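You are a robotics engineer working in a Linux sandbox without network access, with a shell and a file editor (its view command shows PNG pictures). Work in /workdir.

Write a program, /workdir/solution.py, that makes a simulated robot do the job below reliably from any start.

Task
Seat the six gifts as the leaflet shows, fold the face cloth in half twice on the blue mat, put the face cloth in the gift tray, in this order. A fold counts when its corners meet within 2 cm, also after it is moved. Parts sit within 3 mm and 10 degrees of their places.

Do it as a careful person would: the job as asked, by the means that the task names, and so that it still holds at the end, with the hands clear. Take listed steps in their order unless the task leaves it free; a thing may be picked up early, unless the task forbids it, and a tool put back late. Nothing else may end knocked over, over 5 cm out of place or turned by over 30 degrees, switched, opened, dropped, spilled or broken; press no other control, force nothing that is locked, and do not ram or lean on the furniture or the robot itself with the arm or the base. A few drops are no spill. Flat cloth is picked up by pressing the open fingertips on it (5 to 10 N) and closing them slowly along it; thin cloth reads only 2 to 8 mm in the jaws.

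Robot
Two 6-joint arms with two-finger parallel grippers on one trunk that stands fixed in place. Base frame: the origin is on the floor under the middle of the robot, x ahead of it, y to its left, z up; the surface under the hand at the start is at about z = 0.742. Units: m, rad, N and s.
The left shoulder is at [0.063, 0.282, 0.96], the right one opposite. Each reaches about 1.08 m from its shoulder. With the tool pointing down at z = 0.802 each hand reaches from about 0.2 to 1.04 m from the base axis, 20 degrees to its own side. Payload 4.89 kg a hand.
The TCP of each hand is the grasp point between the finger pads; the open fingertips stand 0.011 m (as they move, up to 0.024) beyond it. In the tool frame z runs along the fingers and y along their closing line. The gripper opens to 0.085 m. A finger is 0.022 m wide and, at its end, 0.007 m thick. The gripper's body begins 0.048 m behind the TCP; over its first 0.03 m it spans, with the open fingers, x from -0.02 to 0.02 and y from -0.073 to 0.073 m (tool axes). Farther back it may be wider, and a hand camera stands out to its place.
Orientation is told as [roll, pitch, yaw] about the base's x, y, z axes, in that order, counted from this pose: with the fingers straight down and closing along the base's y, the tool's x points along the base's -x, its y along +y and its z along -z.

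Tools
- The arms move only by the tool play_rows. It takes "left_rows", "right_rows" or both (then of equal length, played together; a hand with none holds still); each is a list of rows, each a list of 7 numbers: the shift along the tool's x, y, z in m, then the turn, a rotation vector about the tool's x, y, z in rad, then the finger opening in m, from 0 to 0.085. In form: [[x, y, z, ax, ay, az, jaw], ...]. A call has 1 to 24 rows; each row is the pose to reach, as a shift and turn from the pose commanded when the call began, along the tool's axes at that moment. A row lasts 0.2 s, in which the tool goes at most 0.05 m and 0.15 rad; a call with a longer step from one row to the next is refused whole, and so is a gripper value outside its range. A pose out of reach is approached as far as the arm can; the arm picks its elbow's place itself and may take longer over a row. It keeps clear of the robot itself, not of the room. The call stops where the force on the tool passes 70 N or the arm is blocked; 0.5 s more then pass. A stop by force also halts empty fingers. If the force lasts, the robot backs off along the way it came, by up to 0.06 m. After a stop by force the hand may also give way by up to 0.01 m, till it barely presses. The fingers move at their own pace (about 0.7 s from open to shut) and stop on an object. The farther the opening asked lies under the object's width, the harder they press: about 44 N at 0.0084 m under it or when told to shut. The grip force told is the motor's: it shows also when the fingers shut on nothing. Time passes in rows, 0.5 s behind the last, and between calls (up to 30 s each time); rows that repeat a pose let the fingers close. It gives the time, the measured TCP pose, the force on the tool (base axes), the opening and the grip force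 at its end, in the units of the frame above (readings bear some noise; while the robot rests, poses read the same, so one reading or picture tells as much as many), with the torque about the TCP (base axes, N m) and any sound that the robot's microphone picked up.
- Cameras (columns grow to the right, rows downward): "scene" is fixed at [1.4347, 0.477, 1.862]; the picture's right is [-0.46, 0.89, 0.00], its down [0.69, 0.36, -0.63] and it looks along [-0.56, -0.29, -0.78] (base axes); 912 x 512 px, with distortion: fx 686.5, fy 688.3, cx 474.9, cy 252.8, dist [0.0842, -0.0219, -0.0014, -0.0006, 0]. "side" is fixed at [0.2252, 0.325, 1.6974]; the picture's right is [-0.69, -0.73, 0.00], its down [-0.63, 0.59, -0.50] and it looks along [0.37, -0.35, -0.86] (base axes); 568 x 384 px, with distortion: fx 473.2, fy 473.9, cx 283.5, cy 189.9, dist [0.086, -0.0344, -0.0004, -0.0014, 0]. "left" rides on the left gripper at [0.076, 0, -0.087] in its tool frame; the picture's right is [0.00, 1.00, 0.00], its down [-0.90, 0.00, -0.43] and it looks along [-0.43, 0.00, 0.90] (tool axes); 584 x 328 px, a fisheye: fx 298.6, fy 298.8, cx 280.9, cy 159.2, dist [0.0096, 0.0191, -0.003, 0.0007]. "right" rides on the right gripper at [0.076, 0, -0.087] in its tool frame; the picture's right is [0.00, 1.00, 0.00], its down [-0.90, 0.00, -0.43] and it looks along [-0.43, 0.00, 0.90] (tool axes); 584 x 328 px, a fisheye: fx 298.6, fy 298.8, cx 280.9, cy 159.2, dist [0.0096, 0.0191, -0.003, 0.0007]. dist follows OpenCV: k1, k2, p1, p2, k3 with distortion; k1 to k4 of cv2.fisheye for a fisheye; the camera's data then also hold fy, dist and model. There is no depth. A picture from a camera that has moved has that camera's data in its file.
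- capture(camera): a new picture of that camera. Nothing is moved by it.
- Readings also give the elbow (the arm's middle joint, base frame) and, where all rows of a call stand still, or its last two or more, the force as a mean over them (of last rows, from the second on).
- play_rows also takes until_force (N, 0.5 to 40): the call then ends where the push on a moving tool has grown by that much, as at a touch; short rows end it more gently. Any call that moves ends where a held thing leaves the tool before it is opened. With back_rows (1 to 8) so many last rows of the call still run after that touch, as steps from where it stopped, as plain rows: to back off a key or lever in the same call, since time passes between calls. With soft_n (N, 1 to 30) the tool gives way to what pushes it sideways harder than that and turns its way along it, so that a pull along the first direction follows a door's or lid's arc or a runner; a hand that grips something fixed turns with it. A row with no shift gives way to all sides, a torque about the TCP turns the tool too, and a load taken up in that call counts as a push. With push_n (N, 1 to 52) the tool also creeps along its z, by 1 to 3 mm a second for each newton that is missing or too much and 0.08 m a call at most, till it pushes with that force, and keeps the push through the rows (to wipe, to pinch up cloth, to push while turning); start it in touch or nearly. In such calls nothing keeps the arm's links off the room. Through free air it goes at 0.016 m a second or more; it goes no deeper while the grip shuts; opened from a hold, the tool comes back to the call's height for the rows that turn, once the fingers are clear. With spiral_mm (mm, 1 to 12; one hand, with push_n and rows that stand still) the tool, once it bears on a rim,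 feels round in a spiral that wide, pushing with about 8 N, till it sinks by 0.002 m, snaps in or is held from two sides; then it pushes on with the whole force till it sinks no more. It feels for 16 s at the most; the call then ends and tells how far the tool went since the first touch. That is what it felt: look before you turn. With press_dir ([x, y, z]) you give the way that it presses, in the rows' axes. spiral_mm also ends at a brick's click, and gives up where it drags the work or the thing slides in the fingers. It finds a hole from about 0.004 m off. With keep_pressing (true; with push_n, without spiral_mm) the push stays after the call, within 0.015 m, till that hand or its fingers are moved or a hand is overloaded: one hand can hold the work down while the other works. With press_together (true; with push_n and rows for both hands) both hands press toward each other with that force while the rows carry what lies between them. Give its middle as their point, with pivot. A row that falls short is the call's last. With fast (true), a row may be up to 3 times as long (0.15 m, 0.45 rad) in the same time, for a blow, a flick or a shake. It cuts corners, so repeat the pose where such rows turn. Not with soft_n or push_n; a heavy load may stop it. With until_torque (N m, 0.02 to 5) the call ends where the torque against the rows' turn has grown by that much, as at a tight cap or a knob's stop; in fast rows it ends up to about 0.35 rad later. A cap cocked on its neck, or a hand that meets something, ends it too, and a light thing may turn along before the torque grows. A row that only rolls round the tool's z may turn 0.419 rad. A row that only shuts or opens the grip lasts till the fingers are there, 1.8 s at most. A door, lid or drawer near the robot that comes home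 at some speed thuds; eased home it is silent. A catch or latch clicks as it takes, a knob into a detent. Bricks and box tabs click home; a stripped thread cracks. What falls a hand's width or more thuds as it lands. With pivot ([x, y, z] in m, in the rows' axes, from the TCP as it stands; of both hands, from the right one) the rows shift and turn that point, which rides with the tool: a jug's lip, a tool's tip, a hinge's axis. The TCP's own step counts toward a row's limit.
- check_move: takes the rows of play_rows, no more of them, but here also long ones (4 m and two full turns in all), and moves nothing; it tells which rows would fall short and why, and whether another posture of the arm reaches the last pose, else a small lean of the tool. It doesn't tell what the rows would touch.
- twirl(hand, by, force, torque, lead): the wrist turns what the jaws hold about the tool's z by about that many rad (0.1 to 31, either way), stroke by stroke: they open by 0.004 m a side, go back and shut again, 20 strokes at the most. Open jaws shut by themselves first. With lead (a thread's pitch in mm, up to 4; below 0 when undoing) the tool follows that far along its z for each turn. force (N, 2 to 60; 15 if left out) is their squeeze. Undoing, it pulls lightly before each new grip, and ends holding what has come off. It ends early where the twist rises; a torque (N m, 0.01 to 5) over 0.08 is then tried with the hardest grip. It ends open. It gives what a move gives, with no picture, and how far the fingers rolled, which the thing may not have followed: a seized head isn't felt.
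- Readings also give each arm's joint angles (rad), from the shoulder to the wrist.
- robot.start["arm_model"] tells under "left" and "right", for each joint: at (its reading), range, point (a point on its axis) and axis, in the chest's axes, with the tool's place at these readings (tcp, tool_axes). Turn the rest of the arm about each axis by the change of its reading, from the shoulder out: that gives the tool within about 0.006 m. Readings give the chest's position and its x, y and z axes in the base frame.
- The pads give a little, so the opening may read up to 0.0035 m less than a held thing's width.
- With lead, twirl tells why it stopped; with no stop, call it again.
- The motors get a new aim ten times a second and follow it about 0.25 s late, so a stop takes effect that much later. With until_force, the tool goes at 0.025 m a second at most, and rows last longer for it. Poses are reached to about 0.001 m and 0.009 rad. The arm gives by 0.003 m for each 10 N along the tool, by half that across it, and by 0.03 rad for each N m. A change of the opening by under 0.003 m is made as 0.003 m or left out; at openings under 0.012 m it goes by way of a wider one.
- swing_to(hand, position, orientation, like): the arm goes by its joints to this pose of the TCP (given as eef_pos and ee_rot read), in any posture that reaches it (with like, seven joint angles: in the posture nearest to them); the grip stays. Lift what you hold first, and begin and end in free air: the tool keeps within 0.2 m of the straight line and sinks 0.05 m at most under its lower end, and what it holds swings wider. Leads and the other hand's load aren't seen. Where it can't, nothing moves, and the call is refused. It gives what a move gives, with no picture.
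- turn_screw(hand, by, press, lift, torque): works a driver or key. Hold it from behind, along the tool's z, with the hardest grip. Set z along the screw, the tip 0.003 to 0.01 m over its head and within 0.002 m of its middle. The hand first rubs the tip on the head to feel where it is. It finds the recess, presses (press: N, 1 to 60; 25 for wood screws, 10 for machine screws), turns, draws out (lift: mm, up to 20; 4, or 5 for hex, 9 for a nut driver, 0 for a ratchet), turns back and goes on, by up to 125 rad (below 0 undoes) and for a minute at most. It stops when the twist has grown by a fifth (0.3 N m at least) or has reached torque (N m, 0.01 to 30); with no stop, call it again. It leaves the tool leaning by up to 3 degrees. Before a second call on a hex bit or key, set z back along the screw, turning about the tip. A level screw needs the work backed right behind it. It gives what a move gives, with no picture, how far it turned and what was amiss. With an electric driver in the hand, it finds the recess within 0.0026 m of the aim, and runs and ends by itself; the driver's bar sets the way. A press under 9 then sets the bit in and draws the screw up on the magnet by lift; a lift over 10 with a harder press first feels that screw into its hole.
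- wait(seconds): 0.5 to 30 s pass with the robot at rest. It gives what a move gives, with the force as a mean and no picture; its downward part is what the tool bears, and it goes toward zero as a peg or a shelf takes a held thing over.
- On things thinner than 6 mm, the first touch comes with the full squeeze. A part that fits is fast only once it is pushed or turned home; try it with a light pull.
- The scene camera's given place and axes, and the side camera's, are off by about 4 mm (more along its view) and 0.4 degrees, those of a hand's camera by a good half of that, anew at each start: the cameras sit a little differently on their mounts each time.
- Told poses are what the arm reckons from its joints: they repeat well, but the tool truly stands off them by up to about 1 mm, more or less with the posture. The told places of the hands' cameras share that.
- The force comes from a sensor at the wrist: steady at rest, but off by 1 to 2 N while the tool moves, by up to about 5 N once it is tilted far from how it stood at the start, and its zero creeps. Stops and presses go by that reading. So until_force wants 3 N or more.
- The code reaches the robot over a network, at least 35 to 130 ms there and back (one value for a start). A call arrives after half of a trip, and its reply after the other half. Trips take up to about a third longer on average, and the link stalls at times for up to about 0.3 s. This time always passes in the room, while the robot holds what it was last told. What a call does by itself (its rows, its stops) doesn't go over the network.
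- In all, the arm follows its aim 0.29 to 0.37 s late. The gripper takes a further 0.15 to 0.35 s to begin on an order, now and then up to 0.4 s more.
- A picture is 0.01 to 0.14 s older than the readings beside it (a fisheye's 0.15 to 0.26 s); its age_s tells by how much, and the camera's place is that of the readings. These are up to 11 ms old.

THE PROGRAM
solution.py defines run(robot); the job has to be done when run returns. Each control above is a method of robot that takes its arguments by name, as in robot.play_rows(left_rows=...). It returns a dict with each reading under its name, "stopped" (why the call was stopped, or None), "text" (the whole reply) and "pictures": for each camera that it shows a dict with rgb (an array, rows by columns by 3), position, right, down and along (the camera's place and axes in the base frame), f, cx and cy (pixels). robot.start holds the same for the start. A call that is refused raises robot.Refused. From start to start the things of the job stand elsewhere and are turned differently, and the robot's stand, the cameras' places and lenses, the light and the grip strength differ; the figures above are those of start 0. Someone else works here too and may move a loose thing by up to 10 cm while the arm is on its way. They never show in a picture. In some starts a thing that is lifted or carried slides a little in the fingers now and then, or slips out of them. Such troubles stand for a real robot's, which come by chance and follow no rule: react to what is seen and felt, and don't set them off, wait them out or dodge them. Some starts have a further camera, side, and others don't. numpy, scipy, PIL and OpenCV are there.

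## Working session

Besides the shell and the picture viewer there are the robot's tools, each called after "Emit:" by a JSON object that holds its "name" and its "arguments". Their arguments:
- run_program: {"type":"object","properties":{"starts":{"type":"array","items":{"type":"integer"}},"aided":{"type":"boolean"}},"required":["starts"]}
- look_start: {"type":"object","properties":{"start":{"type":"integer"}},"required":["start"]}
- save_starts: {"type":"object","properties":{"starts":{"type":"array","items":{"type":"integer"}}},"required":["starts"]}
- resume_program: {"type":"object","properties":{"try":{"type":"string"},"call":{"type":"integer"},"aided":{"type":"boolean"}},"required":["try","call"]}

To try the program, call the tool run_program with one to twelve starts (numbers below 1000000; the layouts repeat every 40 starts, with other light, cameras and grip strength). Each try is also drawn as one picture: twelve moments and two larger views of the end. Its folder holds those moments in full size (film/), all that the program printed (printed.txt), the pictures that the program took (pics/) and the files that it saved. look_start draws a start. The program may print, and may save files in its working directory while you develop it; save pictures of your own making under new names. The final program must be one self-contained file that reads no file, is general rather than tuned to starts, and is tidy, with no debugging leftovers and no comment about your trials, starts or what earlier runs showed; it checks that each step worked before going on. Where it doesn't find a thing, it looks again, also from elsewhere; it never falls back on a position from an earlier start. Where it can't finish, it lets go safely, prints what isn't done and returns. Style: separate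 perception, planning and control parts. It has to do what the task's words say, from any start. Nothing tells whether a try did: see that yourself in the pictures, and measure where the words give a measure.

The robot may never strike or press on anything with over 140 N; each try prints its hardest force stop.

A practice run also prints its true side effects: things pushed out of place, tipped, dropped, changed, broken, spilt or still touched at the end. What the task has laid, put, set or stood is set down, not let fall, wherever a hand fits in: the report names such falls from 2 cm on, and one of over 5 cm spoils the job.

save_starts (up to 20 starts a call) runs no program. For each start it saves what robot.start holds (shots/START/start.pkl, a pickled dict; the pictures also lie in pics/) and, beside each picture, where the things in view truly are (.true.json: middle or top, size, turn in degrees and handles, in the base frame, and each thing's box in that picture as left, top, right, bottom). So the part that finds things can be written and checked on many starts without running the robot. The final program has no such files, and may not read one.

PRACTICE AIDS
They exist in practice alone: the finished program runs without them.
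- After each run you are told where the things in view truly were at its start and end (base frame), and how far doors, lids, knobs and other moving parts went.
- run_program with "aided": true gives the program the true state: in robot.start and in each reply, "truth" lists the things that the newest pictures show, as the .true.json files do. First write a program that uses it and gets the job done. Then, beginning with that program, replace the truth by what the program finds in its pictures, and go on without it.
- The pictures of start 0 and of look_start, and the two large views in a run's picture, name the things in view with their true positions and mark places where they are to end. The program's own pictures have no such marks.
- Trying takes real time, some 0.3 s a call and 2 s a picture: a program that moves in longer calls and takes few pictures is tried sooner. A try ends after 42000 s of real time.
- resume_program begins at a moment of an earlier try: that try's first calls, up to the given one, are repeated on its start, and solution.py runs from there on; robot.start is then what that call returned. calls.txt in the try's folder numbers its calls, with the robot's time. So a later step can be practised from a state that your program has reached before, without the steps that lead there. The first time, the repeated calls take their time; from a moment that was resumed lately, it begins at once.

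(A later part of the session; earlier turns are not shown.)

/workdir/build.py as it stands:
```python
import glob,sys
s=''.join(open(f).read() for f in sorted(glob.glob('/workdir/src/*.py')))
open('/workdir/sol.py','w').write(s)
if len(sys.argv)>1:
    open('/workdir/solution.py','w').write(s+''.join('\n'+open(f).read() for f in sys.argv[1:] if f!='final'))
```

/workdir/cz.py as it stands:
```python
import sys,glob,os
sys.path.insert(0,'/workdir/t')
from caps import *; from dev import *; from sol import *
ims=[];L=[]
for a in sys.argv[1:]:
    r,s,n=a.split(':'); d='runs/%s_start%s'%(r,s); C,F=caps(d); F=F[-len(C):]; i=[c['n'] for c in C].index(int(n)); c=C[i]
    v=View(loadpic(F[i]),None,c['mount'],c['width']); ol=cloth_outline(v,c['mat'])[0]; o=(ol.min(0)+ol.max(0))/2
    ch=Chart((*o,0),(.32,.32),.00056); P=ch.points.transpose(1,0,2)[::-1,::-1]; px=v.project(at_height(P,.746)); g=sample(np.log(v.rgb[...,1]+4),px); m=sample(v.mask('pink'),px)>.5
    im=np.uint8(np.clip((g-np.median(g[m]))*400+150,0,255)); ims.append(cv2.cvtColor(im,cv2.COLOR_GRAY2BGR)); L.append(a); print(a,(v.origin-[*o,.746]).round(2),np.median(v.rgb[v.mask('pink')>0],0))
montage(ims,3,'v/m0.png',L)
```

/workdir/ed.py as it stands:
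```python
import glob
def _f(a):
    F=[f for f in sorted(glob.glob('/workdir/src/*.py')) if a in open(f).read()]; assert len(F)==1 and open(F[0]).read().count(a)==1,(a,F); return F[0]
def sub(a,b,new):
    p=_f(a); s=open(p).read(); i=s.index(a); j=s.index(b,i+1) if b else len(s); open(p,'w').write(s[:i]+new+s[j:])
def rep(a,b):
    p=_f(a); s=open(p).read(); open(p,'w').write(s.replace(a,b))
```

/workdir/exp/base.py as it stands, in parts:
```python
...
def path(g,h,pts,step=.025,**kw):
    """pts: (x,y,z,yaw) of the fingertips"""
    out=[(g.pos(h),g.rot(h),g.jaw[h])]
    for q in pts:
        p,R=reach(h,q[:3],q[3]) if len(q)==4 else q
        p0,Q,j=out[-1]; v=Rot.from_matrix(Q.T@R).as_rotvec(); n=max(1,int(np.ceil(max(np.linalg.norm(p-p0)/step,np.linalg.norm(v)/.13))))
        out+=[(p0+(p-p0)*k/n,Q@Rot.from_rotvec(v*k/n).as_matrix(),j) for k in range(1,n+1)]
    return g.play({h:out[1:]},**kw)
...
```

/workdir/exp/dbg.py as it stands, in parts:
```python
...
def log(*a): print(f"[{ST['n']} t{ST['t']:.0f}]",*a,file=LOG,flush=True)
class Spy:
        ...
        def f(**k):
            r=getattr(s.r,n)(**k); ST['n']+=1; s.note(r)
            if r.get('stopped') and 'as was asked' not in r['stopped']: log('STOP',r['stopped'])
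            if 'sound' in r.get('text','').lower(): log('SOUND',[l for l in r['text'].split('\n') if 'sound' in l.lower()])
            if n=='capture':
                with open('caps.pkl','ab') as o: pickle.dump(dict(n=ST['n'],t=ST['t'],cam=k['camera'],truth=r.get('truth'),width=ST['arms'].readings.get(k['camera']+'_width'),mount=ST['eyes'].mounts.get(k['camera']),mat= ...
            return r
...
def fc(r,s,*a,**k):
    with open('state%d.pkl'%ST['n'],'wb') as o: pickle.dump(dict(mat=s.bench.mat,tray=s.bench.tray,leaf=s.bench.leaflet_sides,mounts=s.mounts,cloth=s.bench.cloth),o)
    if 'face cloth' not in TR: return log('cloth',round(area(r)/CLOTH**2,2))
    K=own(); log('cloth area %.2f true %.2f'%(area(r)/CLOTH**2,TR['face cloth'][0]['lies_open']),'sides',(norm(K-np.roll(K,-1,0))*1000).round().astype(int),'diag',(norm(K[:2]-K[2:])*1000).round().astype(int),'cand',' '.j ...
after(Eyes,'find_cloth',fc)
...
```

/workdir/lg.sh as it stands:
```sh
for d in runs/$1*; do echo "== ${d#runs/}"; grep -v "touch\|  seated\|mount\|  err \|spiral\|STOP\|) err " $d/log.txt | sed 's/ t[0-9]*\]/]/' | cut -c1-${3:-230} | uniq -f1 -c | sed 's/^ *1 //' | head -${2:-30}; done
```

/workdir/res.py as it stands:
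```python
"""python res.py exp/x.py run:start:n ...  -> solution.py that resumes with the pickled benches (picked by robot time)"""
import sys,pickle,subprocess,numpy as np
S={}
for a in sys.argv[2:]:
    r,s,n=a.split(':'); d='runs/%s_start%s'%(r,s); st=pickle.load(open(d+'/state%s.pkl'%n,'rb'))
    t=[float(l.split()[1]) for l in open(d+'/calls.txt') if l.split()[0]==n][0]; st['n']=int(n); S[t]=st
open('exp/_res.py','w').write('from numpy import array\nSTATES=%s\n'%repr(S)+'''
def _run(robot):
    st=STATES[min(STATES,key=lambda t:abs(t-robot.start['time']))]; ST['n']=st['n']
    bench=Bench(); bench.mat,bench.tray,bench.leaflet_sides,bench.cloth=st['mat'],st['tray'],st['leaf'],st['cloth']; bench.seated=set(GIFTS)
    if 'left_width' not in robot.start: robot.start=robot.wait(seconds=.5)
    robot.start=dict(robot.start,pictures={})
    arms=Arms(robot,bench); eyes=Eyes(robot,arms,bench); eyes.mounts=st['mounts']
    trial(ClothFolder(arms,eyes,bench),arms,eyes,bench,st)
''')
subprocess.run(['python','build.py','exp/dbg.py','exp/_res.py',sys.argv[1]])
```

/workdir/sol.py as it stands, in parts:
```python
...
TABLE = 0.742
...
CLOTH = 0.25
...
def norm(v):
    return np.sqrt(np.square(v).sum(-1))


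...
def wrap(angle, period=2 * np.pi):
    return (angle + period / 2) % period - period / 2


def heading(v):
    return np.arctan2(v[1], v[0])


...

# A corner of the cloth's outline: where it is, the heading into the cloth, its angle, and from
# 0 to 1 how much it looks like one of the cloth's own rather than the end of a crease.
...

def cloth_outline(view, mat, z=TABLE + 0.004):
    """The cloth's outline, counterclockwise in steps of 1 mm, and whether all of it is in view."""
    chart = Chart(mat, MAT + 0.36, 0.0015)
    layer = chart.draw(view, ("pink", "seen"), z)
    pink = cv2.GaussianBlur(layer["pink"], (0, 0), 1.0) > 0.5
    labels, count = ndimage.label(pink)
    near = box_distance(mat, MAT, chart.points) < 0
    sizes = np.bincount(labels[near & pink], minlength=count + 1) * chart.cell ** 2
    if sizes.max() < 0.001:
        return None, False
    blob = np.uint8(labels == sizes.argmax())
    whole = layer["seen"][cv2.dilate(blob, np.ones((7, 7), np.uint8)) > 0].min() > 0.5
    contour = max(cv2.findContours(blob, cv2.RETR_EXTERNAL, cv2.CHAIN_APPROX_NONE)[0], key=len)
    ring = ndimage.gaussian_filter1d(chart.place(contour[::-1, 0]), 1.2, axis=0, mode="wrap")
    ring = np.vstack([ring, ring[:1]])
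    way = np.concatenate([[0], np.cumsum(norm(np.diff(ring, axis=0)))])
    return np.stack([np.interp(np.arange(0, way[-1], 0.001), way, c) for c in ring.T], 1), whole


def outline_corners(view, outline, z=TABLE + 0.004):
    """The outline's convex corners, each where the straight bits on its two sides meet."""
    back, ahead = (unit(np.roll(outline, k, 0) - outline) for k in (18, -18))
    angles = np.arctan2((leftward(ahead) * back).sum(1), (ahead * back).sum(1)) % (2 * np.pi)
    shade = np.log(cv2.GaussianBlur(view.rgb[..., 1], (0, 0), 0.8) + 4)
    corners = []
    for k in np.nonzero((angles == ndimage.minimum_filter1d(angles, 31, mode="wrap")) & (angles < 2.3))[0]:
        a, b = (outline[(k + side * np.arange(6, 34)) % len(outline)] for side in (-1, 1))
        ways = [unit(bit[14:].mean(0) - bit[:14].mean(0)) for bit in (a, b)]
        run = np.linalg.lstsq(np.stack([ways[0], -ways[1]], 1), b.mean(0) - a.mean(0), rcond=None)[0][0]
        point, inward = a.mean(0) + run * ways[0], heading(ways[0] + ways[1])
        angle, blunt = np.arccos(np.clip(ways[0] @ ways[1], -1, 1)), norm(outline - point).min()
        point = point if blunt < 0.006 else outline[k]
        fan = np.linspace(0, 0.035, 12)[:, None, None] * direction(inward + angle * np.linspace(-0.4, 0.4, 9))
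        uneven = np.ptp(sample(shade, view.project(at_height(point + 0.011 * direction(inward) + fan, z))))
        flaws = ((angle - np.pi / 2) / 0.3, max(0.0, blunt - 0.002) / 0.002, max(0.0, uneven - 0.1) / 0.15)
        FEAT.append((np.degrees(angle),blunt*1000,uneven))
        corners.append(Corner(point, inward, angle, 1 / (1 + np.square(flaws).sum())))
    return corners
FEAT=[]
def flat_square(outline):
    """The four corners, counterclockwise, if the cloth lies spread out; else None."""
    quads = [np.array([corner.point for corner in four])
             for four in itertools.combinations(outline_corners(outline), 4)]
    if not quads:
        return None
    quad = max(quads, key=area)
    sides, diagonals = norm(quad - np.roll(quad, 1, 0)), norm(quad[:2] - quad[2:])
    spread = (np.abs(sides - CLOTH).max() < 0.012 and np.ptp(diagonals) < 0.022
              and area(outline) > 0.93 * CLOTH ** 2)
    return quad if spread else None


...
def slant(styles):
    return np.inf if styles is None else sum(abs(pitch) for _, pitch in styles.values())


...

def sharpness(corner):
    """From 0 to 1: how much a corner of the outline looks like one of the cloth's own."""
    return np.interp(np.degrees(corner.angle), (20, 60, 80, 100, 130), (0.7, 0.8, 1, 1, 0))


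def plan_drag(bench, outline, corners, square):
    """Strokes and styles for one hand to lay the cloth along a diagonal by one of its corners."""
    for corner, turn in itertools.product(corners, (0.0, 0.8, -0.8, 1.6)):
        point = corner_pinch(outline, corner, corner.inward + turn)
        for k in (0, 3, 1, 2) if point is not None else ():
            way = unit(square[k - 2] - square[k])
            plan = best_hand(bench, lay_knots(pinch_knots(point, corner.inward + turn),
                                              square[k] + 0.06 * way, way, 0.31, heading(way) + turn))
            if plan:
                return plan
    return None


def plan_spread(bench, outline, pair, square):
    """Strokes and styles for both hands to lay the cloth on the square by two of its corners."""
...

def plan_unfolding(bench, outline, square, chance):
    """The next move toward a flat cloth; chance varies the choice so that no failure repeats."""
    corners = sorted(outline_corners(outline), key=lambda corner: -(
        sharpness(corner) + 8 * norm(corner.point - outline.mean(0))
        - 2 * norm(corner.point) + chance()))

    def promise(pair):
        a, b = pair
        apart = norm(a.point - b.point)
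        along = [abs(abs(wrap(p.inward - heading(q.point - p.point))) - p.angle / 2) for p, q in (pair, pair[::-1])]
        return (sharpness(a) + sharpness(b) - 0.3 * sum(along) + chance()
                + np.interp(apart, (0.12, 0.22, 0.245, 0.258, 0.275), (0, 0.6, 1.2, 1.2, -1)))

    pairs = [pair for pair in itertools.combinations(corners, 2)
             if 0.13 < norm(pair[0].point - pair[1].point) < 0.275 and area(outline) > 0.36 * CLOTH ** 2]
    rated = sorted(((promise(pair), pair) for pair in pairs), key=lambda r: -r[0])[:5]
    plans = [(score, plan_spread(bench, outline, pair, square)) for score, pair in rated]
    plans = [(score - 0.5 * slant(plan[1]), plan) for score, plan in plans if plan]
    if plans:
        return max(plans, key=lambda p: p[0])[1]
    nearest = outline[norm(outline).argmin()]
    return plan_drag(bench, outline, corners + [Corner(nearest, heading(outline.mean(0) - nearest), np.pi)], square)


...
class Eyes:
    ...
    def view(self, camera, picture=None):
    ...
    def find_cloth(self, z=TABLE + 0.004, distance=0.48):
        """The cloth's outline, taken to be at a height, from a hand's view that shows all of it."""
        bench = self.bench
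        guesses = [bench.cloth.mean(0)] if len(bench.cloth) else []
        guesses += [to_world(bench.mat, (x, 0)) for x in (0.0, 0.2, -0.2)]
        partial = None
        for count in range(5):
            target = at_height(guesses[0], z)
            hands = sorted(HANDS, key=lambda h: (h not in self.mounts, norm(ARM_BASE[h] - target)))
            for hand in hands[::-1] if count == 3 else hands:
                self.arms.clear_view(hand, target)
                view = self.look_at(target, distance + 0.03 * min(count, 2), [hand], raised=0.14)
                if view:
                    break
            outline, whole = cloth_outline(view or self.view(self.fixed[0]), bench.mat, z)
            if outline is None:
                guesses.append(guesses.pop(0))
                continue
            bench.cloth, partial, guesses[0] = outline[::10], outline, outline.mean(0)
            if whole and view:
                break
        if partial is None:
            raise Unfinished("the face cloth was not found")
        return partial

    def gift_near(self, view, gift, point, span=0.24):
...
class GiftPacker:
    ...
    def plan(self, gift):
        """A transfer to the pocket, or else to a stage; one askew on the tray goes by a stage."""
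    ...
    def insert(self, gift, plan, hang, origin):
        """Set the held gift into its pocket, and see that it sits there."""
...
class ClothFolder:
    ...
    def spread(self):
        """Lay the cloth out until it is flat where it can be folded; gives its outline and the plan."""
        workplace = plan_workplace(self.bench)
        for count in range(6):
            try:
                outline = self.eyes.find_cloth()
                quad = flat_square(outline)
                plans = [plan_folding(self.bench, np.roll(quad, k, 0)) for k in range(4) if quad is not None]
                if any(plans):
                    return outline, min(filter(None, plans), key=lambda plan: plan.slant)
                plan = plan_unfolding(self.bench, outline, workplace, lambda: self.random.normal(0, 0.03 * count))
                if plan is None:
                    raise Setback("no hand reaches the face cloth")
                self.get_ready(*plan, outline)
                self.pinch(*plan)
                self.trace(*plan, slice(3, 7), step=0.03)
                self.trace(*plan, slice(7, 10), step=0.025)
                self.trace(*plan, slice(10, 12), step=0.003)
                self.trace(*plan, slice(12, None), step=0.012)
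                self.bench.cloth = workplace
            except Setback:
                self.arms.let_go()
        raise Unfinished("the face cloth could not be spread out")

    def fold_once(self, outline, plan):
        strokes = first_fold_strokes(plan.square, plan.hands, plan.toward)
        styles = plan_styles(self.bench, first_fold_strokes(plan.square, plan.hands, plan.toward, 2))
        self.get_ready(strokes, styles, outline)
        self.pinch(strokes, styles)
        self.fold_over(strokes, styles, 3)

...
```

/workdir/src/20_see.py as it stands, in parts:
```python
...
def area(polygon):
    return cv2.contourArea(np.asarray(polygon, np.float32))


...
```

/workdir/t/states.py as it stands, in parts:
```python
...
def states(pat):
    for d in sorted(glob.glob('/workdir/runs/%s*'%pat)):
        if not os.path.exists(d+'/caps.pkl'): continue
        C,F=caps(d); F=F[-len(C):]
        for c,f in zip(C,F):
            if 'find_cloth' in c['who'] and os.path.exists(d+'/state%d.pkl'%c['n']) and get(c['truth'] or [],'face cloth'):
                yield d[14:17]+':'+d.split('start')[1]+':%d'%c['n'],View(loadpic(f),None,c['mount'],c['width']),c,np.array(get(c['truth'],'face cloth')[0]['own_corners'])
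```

View /workdir/start0/pics/000_scene.png

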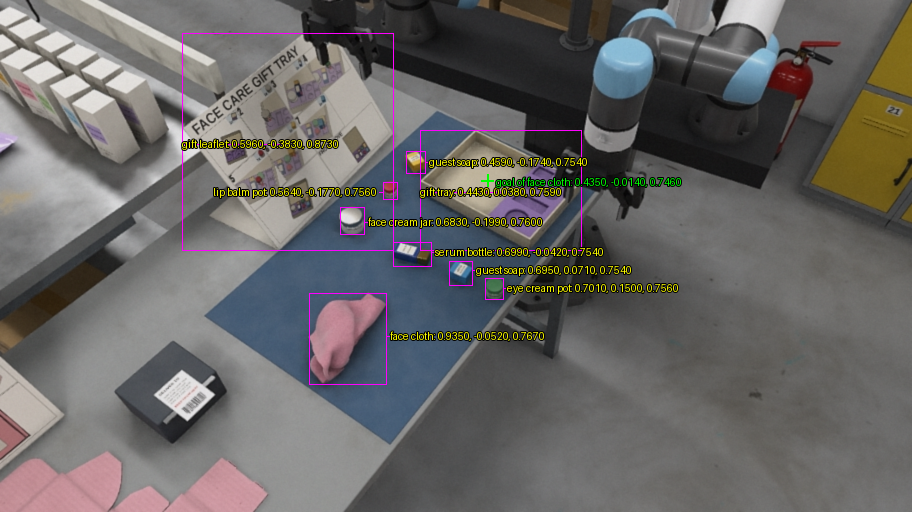

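```bash
cd /workdir && N=8 python cv.py 023 && cat t/caps.py t/states.py t/unf.py t/plan.py t/fplan.py dev.py
```

```text
import sys,glob,pickle,os
sys.path.insert(0,'/workdir')
from dev import loadpic,montage
import numpy as np
def caps(d):
    out=[]; f=open(d+'/caps.pkl','rb')
    while True:
        try: out.append(pickle.load(f))
        except EOFError: break
    F=[x for x in sorted(glob.glob(d+'/pics/*.png'),key=lambda x:int(os.path.basename(x).split('_')[0])) if '/000_' not in x]
    return out,F
if __name__=='__main__':
    C,F=caps(sys.argv[1]); print(len(C),len(F))
    for c,f in list(zip(C,F))[int(sys.argv[2]):int(sys.argv[3])]:
        print(c['n'],os.path.basename(f),c['who'][-2],c['tray'],[(t['centre'],t['yaw']) for t in c['truth'] if t['name']=='gift tray' and 'centre' in t])
import sys,glob,os
sys.path.insert(0,'/workdir/t')
from caps import *; from dev import *; from sol import *
def states(pat):
    for d in sorted(glob.glob('/workdir/runs/%s*'%pat)):
        if not os.path.exists(d+'/caps.pkl'): continue
        C,F=caps(d); F=F[-len(C):]
        for c,f in zip(C,F):
            if 'find_cloth' in c['who'] and os.path.exists(d+'/state%d.pkl'%c['n']) and get(c['truth'] or [],'face cloth'):
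                yield d[14:17]+':'+d.split('start')[1]+':%d'%c['n'],View(loadpic(f),None,c['mount'],c['width']),c,np.array(get(c['truth'],'face cloth')[0]['own_corners'])
import sys,time,glob; sys.path.insert(0,'/workdir/t')
from plan import *; from caps import caps
for s in [1,2,5,8,13,16,18,21,25,31]:
    b=bench_of(s); v=View(load(s)['pictures']['scene']); o,w=cloth_outline(v,b.mat); t0=time.time(); sq=plan_workplace(b); t1=time.time()
    K=np.array(get(truth(s),'face cloth')[0]['own_corners'])[:,:2]
    p=plan_unfolding(b,o,sq,lambda:0); t2=time.time()
    print(s,w,round(area(o)/.0625,2),' '.join('%d:%d/%d°'%(norm(K-c.point).argmin(),norm(K-c.point).min()*1000,np.degrees(c.angle)) for c in outline_corners(o)),p and p[1],p and [round(norm(K[2]-k[1].point[:2])*1000) for k in p[0].values()],end=' ')
    o=np.concatenate([np.linspace(a,c,250,endpoint=False) for a,c in zip(sq,np.roll(sq,-1,0))]); p=plan_unfolding(b,o,sq,lambda:0); print(flat_square(o) is not None,p and p[1],'%.1f %.1f %.1f'%(t1-t0,t2-t1,time.time()-t2))
import sys,time; sys.path.insert(0,'/workdir')
from dev import *
from sol import *
def bench_of(s):
    T=truth(s); b=Bench(); m=get(T,'blue mat')[0]; tr=[t for t in get(T,'gift tray') if 'centre' in t][0]
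    b.mat=np.array([*m['top'][:2],np.radians(m['yaw'])]); b.tray=np.array([*tr['centre'][:2],np.radians(tr['yaw'])])
    if to_local(b.mat,b.tray)[0]>0: b.mat[2]=wrap(b.mat[2]+np.pi)
    b.leaflet_sides=(-1,); S=get(T,'guest soap')
    for g in GIFTS:
        t=S.pop() if 'soap' in g.name else get(T,g.name)[0]; b.loose[g]=Spot(np.array([*t['centre'][:2],np.radians(t['yaw'])]),TABLE)
    return b
if __name__=='__main__':
  now={h:rest_pose(h) for h in HANDS}
  for s in range(40):
    b=bench_of(s); fav=set(); o=''; t0=time.time()
    for g in GIFTS:
        p=plan_transfer(b,g,b.loose[g],b.pocket(g),now,fav)
        if p: fav.add(p.hand); o+=f' {p.hand[0]}{p.pitch or ""}'
        else: o+=' STAGE' if plan_staging(b,g,b.loose[g],now,fav) else ' FAIL'
        del b.loose[g]; b.seated.add(g)
    print(s,o,round(time.time()-t0,1),end=' | ')
import sys,time; sys.path.insert(0,'/workdir/t')
from plan import *
for s in range(40):
    b=bench_of(s); t0=time.time(); P=folding_places(b); t1=time.time(); best=None
    for k,sq in enumerate(P[:60]):
        p=plan_folding(b,sq)
        if p and (best is None or p.slant<best[1].slant-1e-6): best=(k,p)
        if best and best[1].slant==0: break
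    if best:
        k,p=best; S=first_fold_strokes(p.square,p.hands,p.toward,2); st=plan_styles(b,S)
        print(s,k,'sl %.2f'%p.slant,p.square.mean(0).round(2),'u',round(np.degrees(heading(p.square[1]-p.square[0]))),p.hands[0][0],p.toward,'lean',[[round(np.degrees(np.arccos(-knot_pose(h,S[h][i],st[h]).axes[2,2]))) for i in (-3,-1)] for h in S],'%.1f %.1f'%(t1-t0,time.time()-t1))
    else: print(s,'NONE')
import json,pickle,numpy as np,cv2
from montage import montage
np.set_printoptions(precision=4,suppress=True,linewidth=200)
def load(s): return pickle.load(open(f'/workdir/shots/{s}/start.pkl','rb'))
def truth(s):
    out=[]
    for c in ['scene','side','left','right']:
        try: T=json.load(open(f'/workdir/shots/{s}/pics/000_{c}.true.json'))['things']
        except FileNotFoundError: continue
        for t in T:
            if not any(o['name']==t['name'] and o.get('centre')==t.get('centre') and o.get('top')==t.get('top') for o in out): out.append(t)
    return out
def get(T,n): return [t for t in T if t['name']==n]
def project(p,P):
    P=np.asarray(P,float); d=P-np.asarray(p['position'])
    x=d@np.asarray(p['right']); y=d@np.asarray(p['down']); z=d@np.asarray(p['along'])
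    k=p['dist']
    if p['model']=='fisheye':
        r=np.hypot(x,y); th=np.arctan2(r,z); t2=th*th
        s=th*(1+t2*(k[0]+t2*(k[1]+t2*(k[2]+t2*k[3]))))/np.maximum(r,1e-9)
        a,b=x*s,y*s
    else:
        z=np.maximum(z,1e-3); a,b=x/z,y/z; r2=np.minimum(a*a+b*b,2.0); g=1+r2*(k[0]+r2*(k[1]+r2*k[4]))
        a,b=a*g+2*k[2]*a*b+k[3]*(r2+2*a*a), b*g+k[2]*(r2+2*b*b)+2*k[3]*a*b
    return np.stack([p['f']*a+p['cx'],p['fy']*b+p['cy']],-1)
def rect(p,o,ex,ey,w,h,res):
    u,v=np.meshgrid((np.arange(int(w/res))+.5)*res-w/2,(np.arange(int(h/res))+.5)*res-h/2)
    P=np.asarray(o)+u[...,None]*np.asarray(ex)+v[...,None]*np.asarray(ey)
    q=project(p,P).astype(np.float32)
    return cv2.remap(np.ascontiguousarray(p['rgb'][:,:,::-1]),q[...,0],q[...,1],cv2.INTER_CUBIC)
def loadpic(path):
    p=json.load(open(path[:-4]+'.json')); p['rgb']=cv2.imread(path)[:,:,::-1].copy()
    for k in ['position','right','down','along','dist']: p[k]=np.array(p[k],float)
    return p
```

View /workdir/v/m0.png

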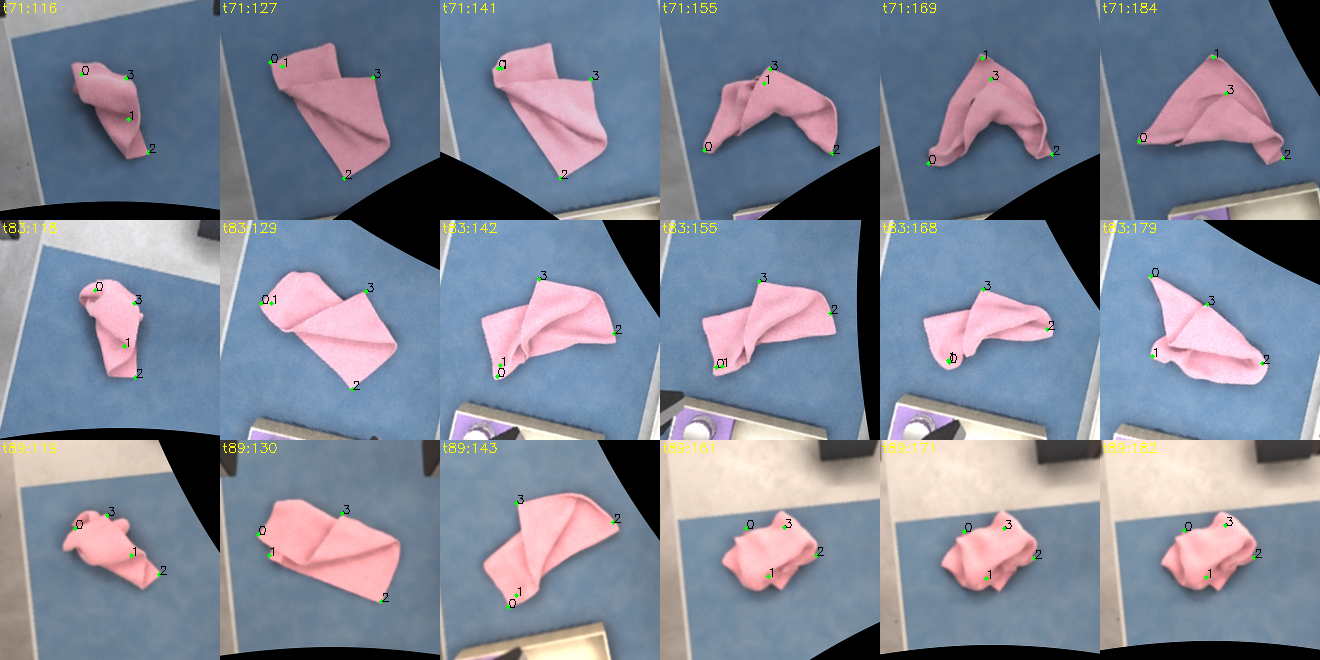

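```bash
cd /workdir && cat > /tmp/e.py <<'EOF'
import sys; sys.path.insert(0,'/workdir')
from ed import *
sub('# A corner of the cloth\'s outline: where','def cloth_outline','''# A corner of the cloth's outline: where it is, the heading into the cloth, its angle, how far
# along the outline it lies, and from 0 to 1 how much it looks like one of the cloth's own
# corners rather than the end of a crease.
Corner = namedtuple("Corner", "point inward angle run own")
Cloth = namedtuple("Cloth", "outline corners")


''')
sub('        FEAT.append(','    if not quads:','''        corners.append(Corner(point, inward, angle, 0.001 * k, 1 / (1 + np.square(flaws).sum())))
    return corners


def flat_square(cloth):
    """The four corners, counterclockwise, if the cloth lies spread out; else None."""
    quads = [np.array([corner.point for corner in four]) for four in itertools.combinations(cloth.corners, 4)]
''')
rep('and area(outline) > 0.93 * CLOTH ** 2)','and area(cloth.outline) > 0.93 * CLOTH ** 2)')
sub('def sharpness(corner):','def plan_drag','')
sub('def plan_unfolding(',None,'''def neighbourliness(cloth, a, b):
    """From 0 to 1: how likely two corners of the outline are the ends of one edge of the cloth."""
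    whole = 0.001 * len(cloth.outline)
    run = abs(wrap(a.run - b.run, whole))
    if not 0.12 < norm(a.point - b.point) < CLOTH + 0.02:
        return 0.0
    hem = np.interp(run - CLOTH, (-0.06, -0.022, 0.008, 0.025), (0.5, 1, 1, 0.5))
    for c in cloth.corners:
        if c.own > 0.65 and max(norm(c.point - a.point), norm(c.point - b.point)) > CLOTH + 0.04:
            hem = max(hem, 0.85)
    return hem * np.sqrt(a.own * b.own)


def plan_unfolding(bench, cloth, square, chance):
    """The next move toward a flat cloth; chance varies the choice so that no failure repeats."""
    outline = cloth.outline
    rated = [(neighbourliness(cloth, *pair), pair) for pair in itertools.combinations(cloth.corners, 2)]
    plans = [(score + chance(), plan_spread(bench, outline, pair, square))
             for score, pair in sorted(rated, key=lambda r: -r[0])[:4] if score > 0.45]
    plans = [(score - 0.3 * slant(plan[1]), plan) for score, plan in plans if plan]
    if plans:
        return max(plans, key=lambda p: p[0])[1]
    corners = sorted(cloth.corners, key=lambda corner: -(
        corner.own + 4 * norm(corner.point - outline.mean(0)) - norm(corner.point) + chance()))
    nearest = outline[norm(outline).argmin()]
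    corners.append(Corner(nearest, heading(outline.mean(0) - nearest), np.pi, 0.0, 0.0))
    return plan_drag(bench, outline, corners, square)


''')
rep('''            bench.cloth, partial, guesses[0] = outline[::10], outline, outline.mean(0)
''','''            bench.cloth, guesses[0] = outline[::10], outline.mean(0)
            cloth = Cloth(outline, outline_corners(shown, outline, z))
''')
rep('''            outline, whole = cloth_outline(view or self.view(self.fixed[0]), bench.mat, z)
''','''            shown = view or self.view(self.fixed[0])
            outline, whole = cloth_outline(shown, bench.mat, z)
''')
rep('        partial = None\n','        cloth = None\n')
rep('        if partial is None:','        if cloth is None:')
rep('        return partial\n','        return cloth\n')
rep('"""The cloth\'s outline, taken to be at a height, from','"""The cloth, its outline taken to be at a height, from')
rep('''                outline = self.eyes.find_cloth()
                quad = flat_square(outline)''','''                cloth = self.eyes.find_cloth()
                outline, quad = cloth.outline, flat_square(cloth)''')
rep('plan_unfolding(self.bench, outline, workplace','plan_unfolding(self.bench, cloth, workplace')
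s=open('exp/dbg.py').read()
s=s.replace("round(area(r)/CLOTH**2,2)","round(area(r.outline)/CLOTH**2,2)").replace("(area(r)/CLOTH**2,","(area(r.outline)/CLOTH**2,").replace("'%d:%d/%d°'%","'%d:%d/%.1f'%").replace("np.degrees(c.angle)) for c in outline_corners(r))","c.own) for c in r.corners)")
open('exp/dbg.py','w').write(s)
EOF
python /tmp/e.py && python build.py && cat > t/pairs.py <<'EOF'
from states import *
for name,v,c,K in states(sys.argv[1]):
    o=cloth_outline(v,c['mat'])[0]; C=Cloth(o,outline_corners(v,o))
    R=sorted([(neighbourliness(C,a,b),a,b) for a,b in itertools.combinations(C.corners,2)],key=lambda r:-r[0])[:3]
    nm=lambda a:'%d:%d/%.1f'%(norm(K[:,:2]-a.point).argmin(),norm(K[:,:2]-a.point).min()*1000,a.own)
    print(name,' | '.join('%.2f %s %s run %d'%(s,nm(a),nm(b),1000*abs(wrap(a.run-b.run,.001*len(o)))) for s,a,b in R if s>.25))
EOF
python t/pairs.py 023
```

```text
023:71:116 
023:71:127 0.87 3:1/0.8 2:1/1.0 run 254 | 0.62 3:1/0.8 0:1/0.7 run 263
023:71:141 0.36 3:4/0.5 2:1/1.0 run 277 | 0.33 0:29/0.1 2:1/1.0 run 229
023:71:155 0.25 3:7/0.3 2:5/0.2 run 256
023:71:169 
023:71:184 
023:83:118 
023:83:129 0.93 2:2/1.0 3:2/0.9 run 252 | 0.82 0:3/0.7 2:2/1.0 run 252 | 0.72 0:3/0.7 3:2/0.9 run 260
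023:83:142 0.36 2:21/0.2 3:3/0.8 run 225 | 0.31 1:98/0.5 3:3/0.8 run 153
023:83:155 0.53 2:43/0.6 3:3/0.8 run 208 | 0.29 3:3/0.8 0:98/0.4 run 149 | 0.26 2:43/0.6 0:98/0.4 run 358
023:83:168 0.32 3:1/0.7 1:93/0.6 run 140
023:83:179 
023:89:119 0.33 0:50/0.3 2:0/0.4 run 229
023:89:130 
023:89:143 0.86 3:1/0.9 0:0/0.9 run 253 | 0.53 2:17/0.3 3:1/0.9 run 232
023:89:161 
023:89:171 
023:89:182 
```

```bash
cd /workdir && cat > /tmp/a.py <<'EOF'
import sys; sys.path.insert(0,'/workdir/t')
from states import *
for name,v,c,K in states('023_start89'):
    if not name.endswith('130'): continue
    o=cloth_outline(v,c['mat'])[0]; print(v.origin,o.mean(0),len(o))
    for a in outline_corners(v,o): print(norm(K[:,:2]-a.point).argmin(),round(norm(K[:,:2]-a.point).min()*1000),np.degrees(a.angle),a.own,a.run,norm(o-a.point).min())
EOF
python /tmp/a.py; python cz.py 023:89:130 023:89:143 023:83:129
```

```text
[ 0.6469 -0.2471  1.2213] [ 0.7323 -0.2407] 767
0 75 116.08627601634961 0.2957371169014704 0.28400000000000003 0.0024525941389807616
0 3 89.32227519561359 0.4192476940949419 0.358 0.004352590236555762
1 10 132.47266147066205 0.07248346114494195 0.41500000000000004 0.00041378770858220364
2 1 91.49117324121595 0.7252942526962431 0.654 0.0032185642108929395
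023:89:130 [-0.08 -0.01  0.48] [254. 176. 180.]
023:89:143 [ 0.09 -0.04  0.48] [255. 192. 196.]
023:83:129 [ 0.08 -0.05  0.48] [254. 200. 221.]
```

View /workdir/v/m0.png

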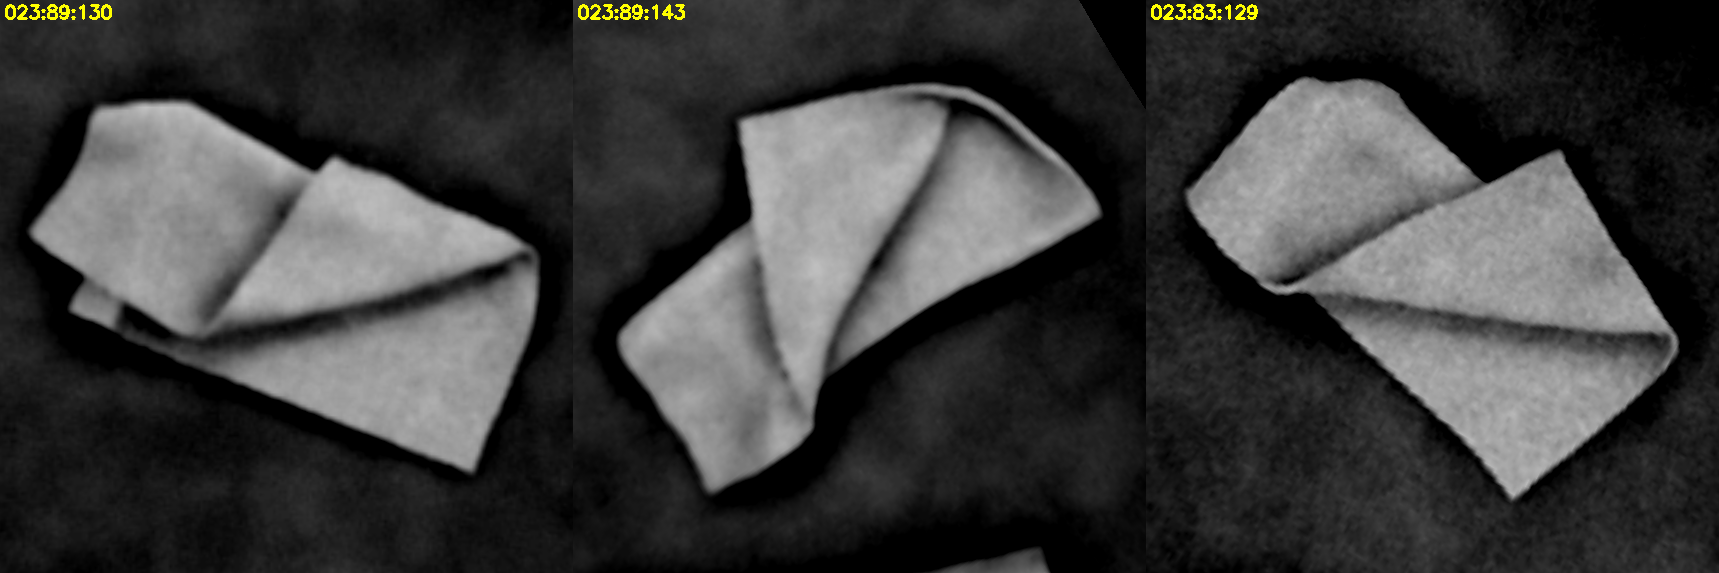

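```bash
cd /workdir && cat > exp/r2.py <<'EOF'
def trial(f,arms,eyes,bench,st):
    try:
        f.fold_once(*f.spread()); eyes.find_cloth(TABLE+.008)
    except (Setback,Unfinished) as e: log('END',e)
EOF
python res.py exp/r2.py 023:71:127 023:83:129 023:89:130
```

```text
(no output)
```

Emit:
{"name": "resume_program", "arguments": {"try": "023_start71", "call": 127, "aided": true}}

```text
start 71: the program ran to its end; ended at 457 s after 67 calls; force stops 0; side effects: none; picture: runs/025_start71/film.png
truly, at the start (base frame, m): gift tray middle [0.518, -0.012, 0.759], turned -170.0 degrees; face cream jar middle [0.699, 0.188, 0.76], turned 75.0 degrees; serum bottle middle [0.709, -0.016, 0.754], turned 22.0 degrees; eye cream pot middle [0.886, -0.011, 0.756], turned -173.0 degrees; lip balm pot middle [0.827, 0.045, 0.756], turned -17.0 degrees; guest soap middle [0.711, 0.085, 0.754], turned 38.0 degrees; guest soap middle [0.84, 0.193, 0.754], turned -15.0 degrees; face cloth middle [0.949, 0.132, 0.768], its own corners [[1.011, 0.189, 0.745], [0.92, 0.094, 0.747], [0.854, 0.055, 0.745], [1.003, 0.099, 0.757]], 24% lying open; blue mat top [0.771, 0.034, 0.742], turned -168.0 degrees; gift tray top [0.528, -0.065, 0.746], turned -170.0 degrees; gift leaflet middle [0.717, -0.319, 0.873], turned -168.0 degrees
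truly, at the end (base frame, m): gift tray middle [0.52, -0.012, 0.759], turned -170.0 degrees; face cream jar middle [0.573, 0.087, 0.784], turned 85.0 degrees; serum bottle middle [0.519, 0.077, 0.778], turned -170.0 degrees; eye cream pot middle [0.478, 0.045, 0.78], turned 157.0 degrees; lip balm pot middle [0.468, 0.095, 0.78], turned -6.0 degrees; guest soap middle [0.432, 0.037, 0.778], turned 10.0 degrees; guest soap middle [0.424, 0.086, 0.778], turned 10.0 degrees; face cloth middle [0.958, 0.188, 0.761], its own corners [[0.902, 0.106, 0.745], [0.914, 0.158, 0.753], [1.011, 0.151, 0.745], [1.011, 0.207, 0.745]], 28% lying open; blue mat top [0.771, 0.034, 0.742], turned -168.0 degrees; gift tray top [0.529, -0.064, 0.746], turned -170.0 degrees
truly, parts that move: mailer right inner wall turns from 90 (shut) to 0 (open) degrees: 0 at the start, 0 to 0 on the way, 0 at the end; mailer right wall top turns from 90 (shut) to 0 (open) degrees: 0 at the start, 0 to 0 on the way, 0 at the end; mailer right front ear turns from 90 (shut) to 0 (open) degrees: -0 at the start, -0 to -0 on the way, -0 at the end; mailer right outer wall turns from 90 (shut) to 0 (open) degrees: -0 at the start, -0 to -0 on the way, -0 at the end
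```

Emit:
{"name": "resume_program", "arguments": {"try": "023_start89", "call": 130, "aided": true}}

```text
start 89: the program ran to its end; ended at 429 s after 64 calls; force stops 0; side effects: none; picture: runs/026_start89/film.png
truly, at the start (base frame, m): gift tray middle [0.388, -0.255, 0.759], turned -169.0 degrees; face cream jar middle [0.57, -0.236, 0.76], turned 121.0 degrees; serum bottle middle [0.677, -0.272, 0.754], turned -20.0 degrees; eye cream pot middle [0.665, -0.17, 0.756], turned 137.0 degrees; lip balm pot middle [0.567, -0.435, 0.756], turned 41.0 degrees; guest soap middle [0.712, -0.357, 0.754], turned -18.0 degrees; guest soap middle [0.589, -0.358, 0.754], turned 156.0 degrees; face cloth middle [0.861, -0.187, 0.767], its own corners [[0.896, -0.123, 0.745], [0.842, -0.235, 0.747], [0.804, -0.292, 0.745], [0.921, -0.187, 0.776]], 24% lying open; blue mat top [0.629, -0.273, 0.742], turned -174.0 degrees; gift tray top [0.398, -0.307, 0.746], turned -169.0 degrees; gift leaflet middle [0.66, -0.608, 0.873], turned -174.0 degrees
truly, at the end (base frame, m): gift tray middle [0.39, -0.254, 0.759], turned -169.0 degrees; face cream jar middle [0.441, -0.154, 0.784], turned 132.0 degrees; serum bottle middle [0.388, -0.165, 0.778], turned -169.0 degrees; eye cream pot middle [0.348, -0.198, 0.78], turned 147.0 degrees; lip balm pot middle [0.338, -0.148, 0.78], turned 52.0 degrees; guest soap middle [0.302, -0.206, 0.778], turned 11.0 degrees; guest soap middle [0.293, -0.158, 0.778], turned -169.0 degrees; face cloth middle [0.766, -0.087, 0.749], its own corners [[0.77, 0.002, 0.66], [0.742, -0.023, 0.743], [0.715, -0.237, 0.745], [0.838, -0.069, 0.765]], 36% lying open; blue mat top [0.629, -0.273, 0.742], turned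 -174.0 degrees; gift tray top [0.4, -0.306, 0.746], turned -169.0 degrees; gift leaflet middle [0.66, -0.608, 0.873], turned -174.0 degrees; address label middle [1.154, -0.299, 0.815], turned -174.0 degrees
truly, parts that move: mailer right inner wall turns from 90 (shut) to 0 (open) degrees: 0 at the start, 0 to 0 on the way, 0 at the end; mailer right wall top turns from 90 (shut) to 0 (open) degrees: 0 at the start, 0 to 0 on the way, 0 at the end
```

```bash
cd /workdir; sh lg.sh 025; sh lg.sh 026; N=7 python cv.py '02[56]'
```

```text
== 025_start71
[129] cloth area 0.55 true 0.54 sides [ 27 256 211 208] diag [276 182] cand 3:1/0.8 3:109/0.2 0:2/0.8 2:0/0.9
[135] pinch !! the fingers did not get the face cloth [(0.0053, 27.4), (0.0, 32.8)]
[143] cloth area 0.51 true 0.49 sides [ 25 250 184 198] diag [270 173] cand 3:8/0.1 3:100/0.7 0:1/0.9 2:0/0.8
[148]    pinch [('l', (1, 0.0), 3.8, 2, 3)]
[154] cloth area 0.46 true 0.44 sides [139 191 181 133] diag [302 107] cand 0:1/0.9 1:13/0.0 2:37/0.1
[159]    pinch [('l', (1, 0.0), 3.8, 0, 2)]
[160] play !! stopped in row 14 (left hand): the held thing left the tool; the comma
[164] cloth area 0.49 true 0.47 sides [122 253 244 140] diag [351 137] cand 3:2/0.2 3:60/0.5 0:2/0.9 1:44/0.2 2:2/0.1
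[169] pinch !! the fingers did not get the face cloth [(0.0, 1.4), (0.0851, 0.0)]
[174] cloth area 0.48 true 0.46 sides [115 251 243 132] diag [341 136] cand 3:2/0.2 3:55/0.2 0:3/0.6 1:40/0.2 2:4/0.1
[179]    pinch [('l', (1, -0.15), 5.3, 0, 5)]
[186] cloth area 0.44 true 0.43 sides [236 130 152 208] diag [337 129] cand 3:6/0.0 3:52/0.2 2:1/0.9 0:6/0.0
[191]    pinch [('l', (-1, 0.0), 4.6, 2, 3)]
[192] play !! stopped in row 22 (left hand): the held thing left the tool; the comma
[194] END the face cloth could not be spread out
[194] real 299
== 026_start89
[132] cloth area 0.55 true 0.53 sides [ 49 242 193 174] diag [281 169] cand 0:74/0.3 0:3/0.6 1:9/0.1 2:0/1.0
[137] pinch !! the fingers did not get the face cloth [(0.0851, 0.1), (0.0, 2.5)]
[142] cloth area 0.54 true 0.52 sides [ 49 236 184 174] diag [275 169] cand 2:120/0.2 0:73/0.2 0:3/0.5 1:8/0.1 2:2/0.8
[147]    pinch [('r', (-1, 0.0), 5.1, 2, 2)]
[153] cloth area 0.47 true 0.46 sides [113 212 198 154] diag [309 134] cand 3:9/0.1 0:1/1.0
[160]    pinch [('l', (-1, 0.0), 3.6, 0, 5)]
[161] play !! stopped in row 15 (left hand): the held thing left the tool; the comma
[166] cloth area 0.34 true 0.37 sides [ 90 233 226 143] diag [279 109] cand 3:2/0.1 0:39/0.1 1:41/0.1 2:2/0.4
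[171] pinch !! the fingers did not get the face cloth [(0.0851, 0.1), (0.0011, 1.3)]
[176] cloth area 0.36 true 0.36 sides [ 90 227 220 144] diag [271 109] cand 3:8/0.1 0:43/0.2 1:46/0.2 2:1/0.5
[181] pinch !! the fingers did not get the face cloth [(0.0851, 0.0), (0.0, 29.3)]
[186] cloth area 0.36 true 0.36 sides [ 91 221 216 144] diag [265 109] cand 3:6/0.2 0:40/0.1 1:41/0.1 2:1/0.7
[191] pinch !! the fingers did not get the face cloth [(0.0851, 0.0), (0.0015, 1.7)]
[194] END the face cloth could not be spread out
[194] real 282
```

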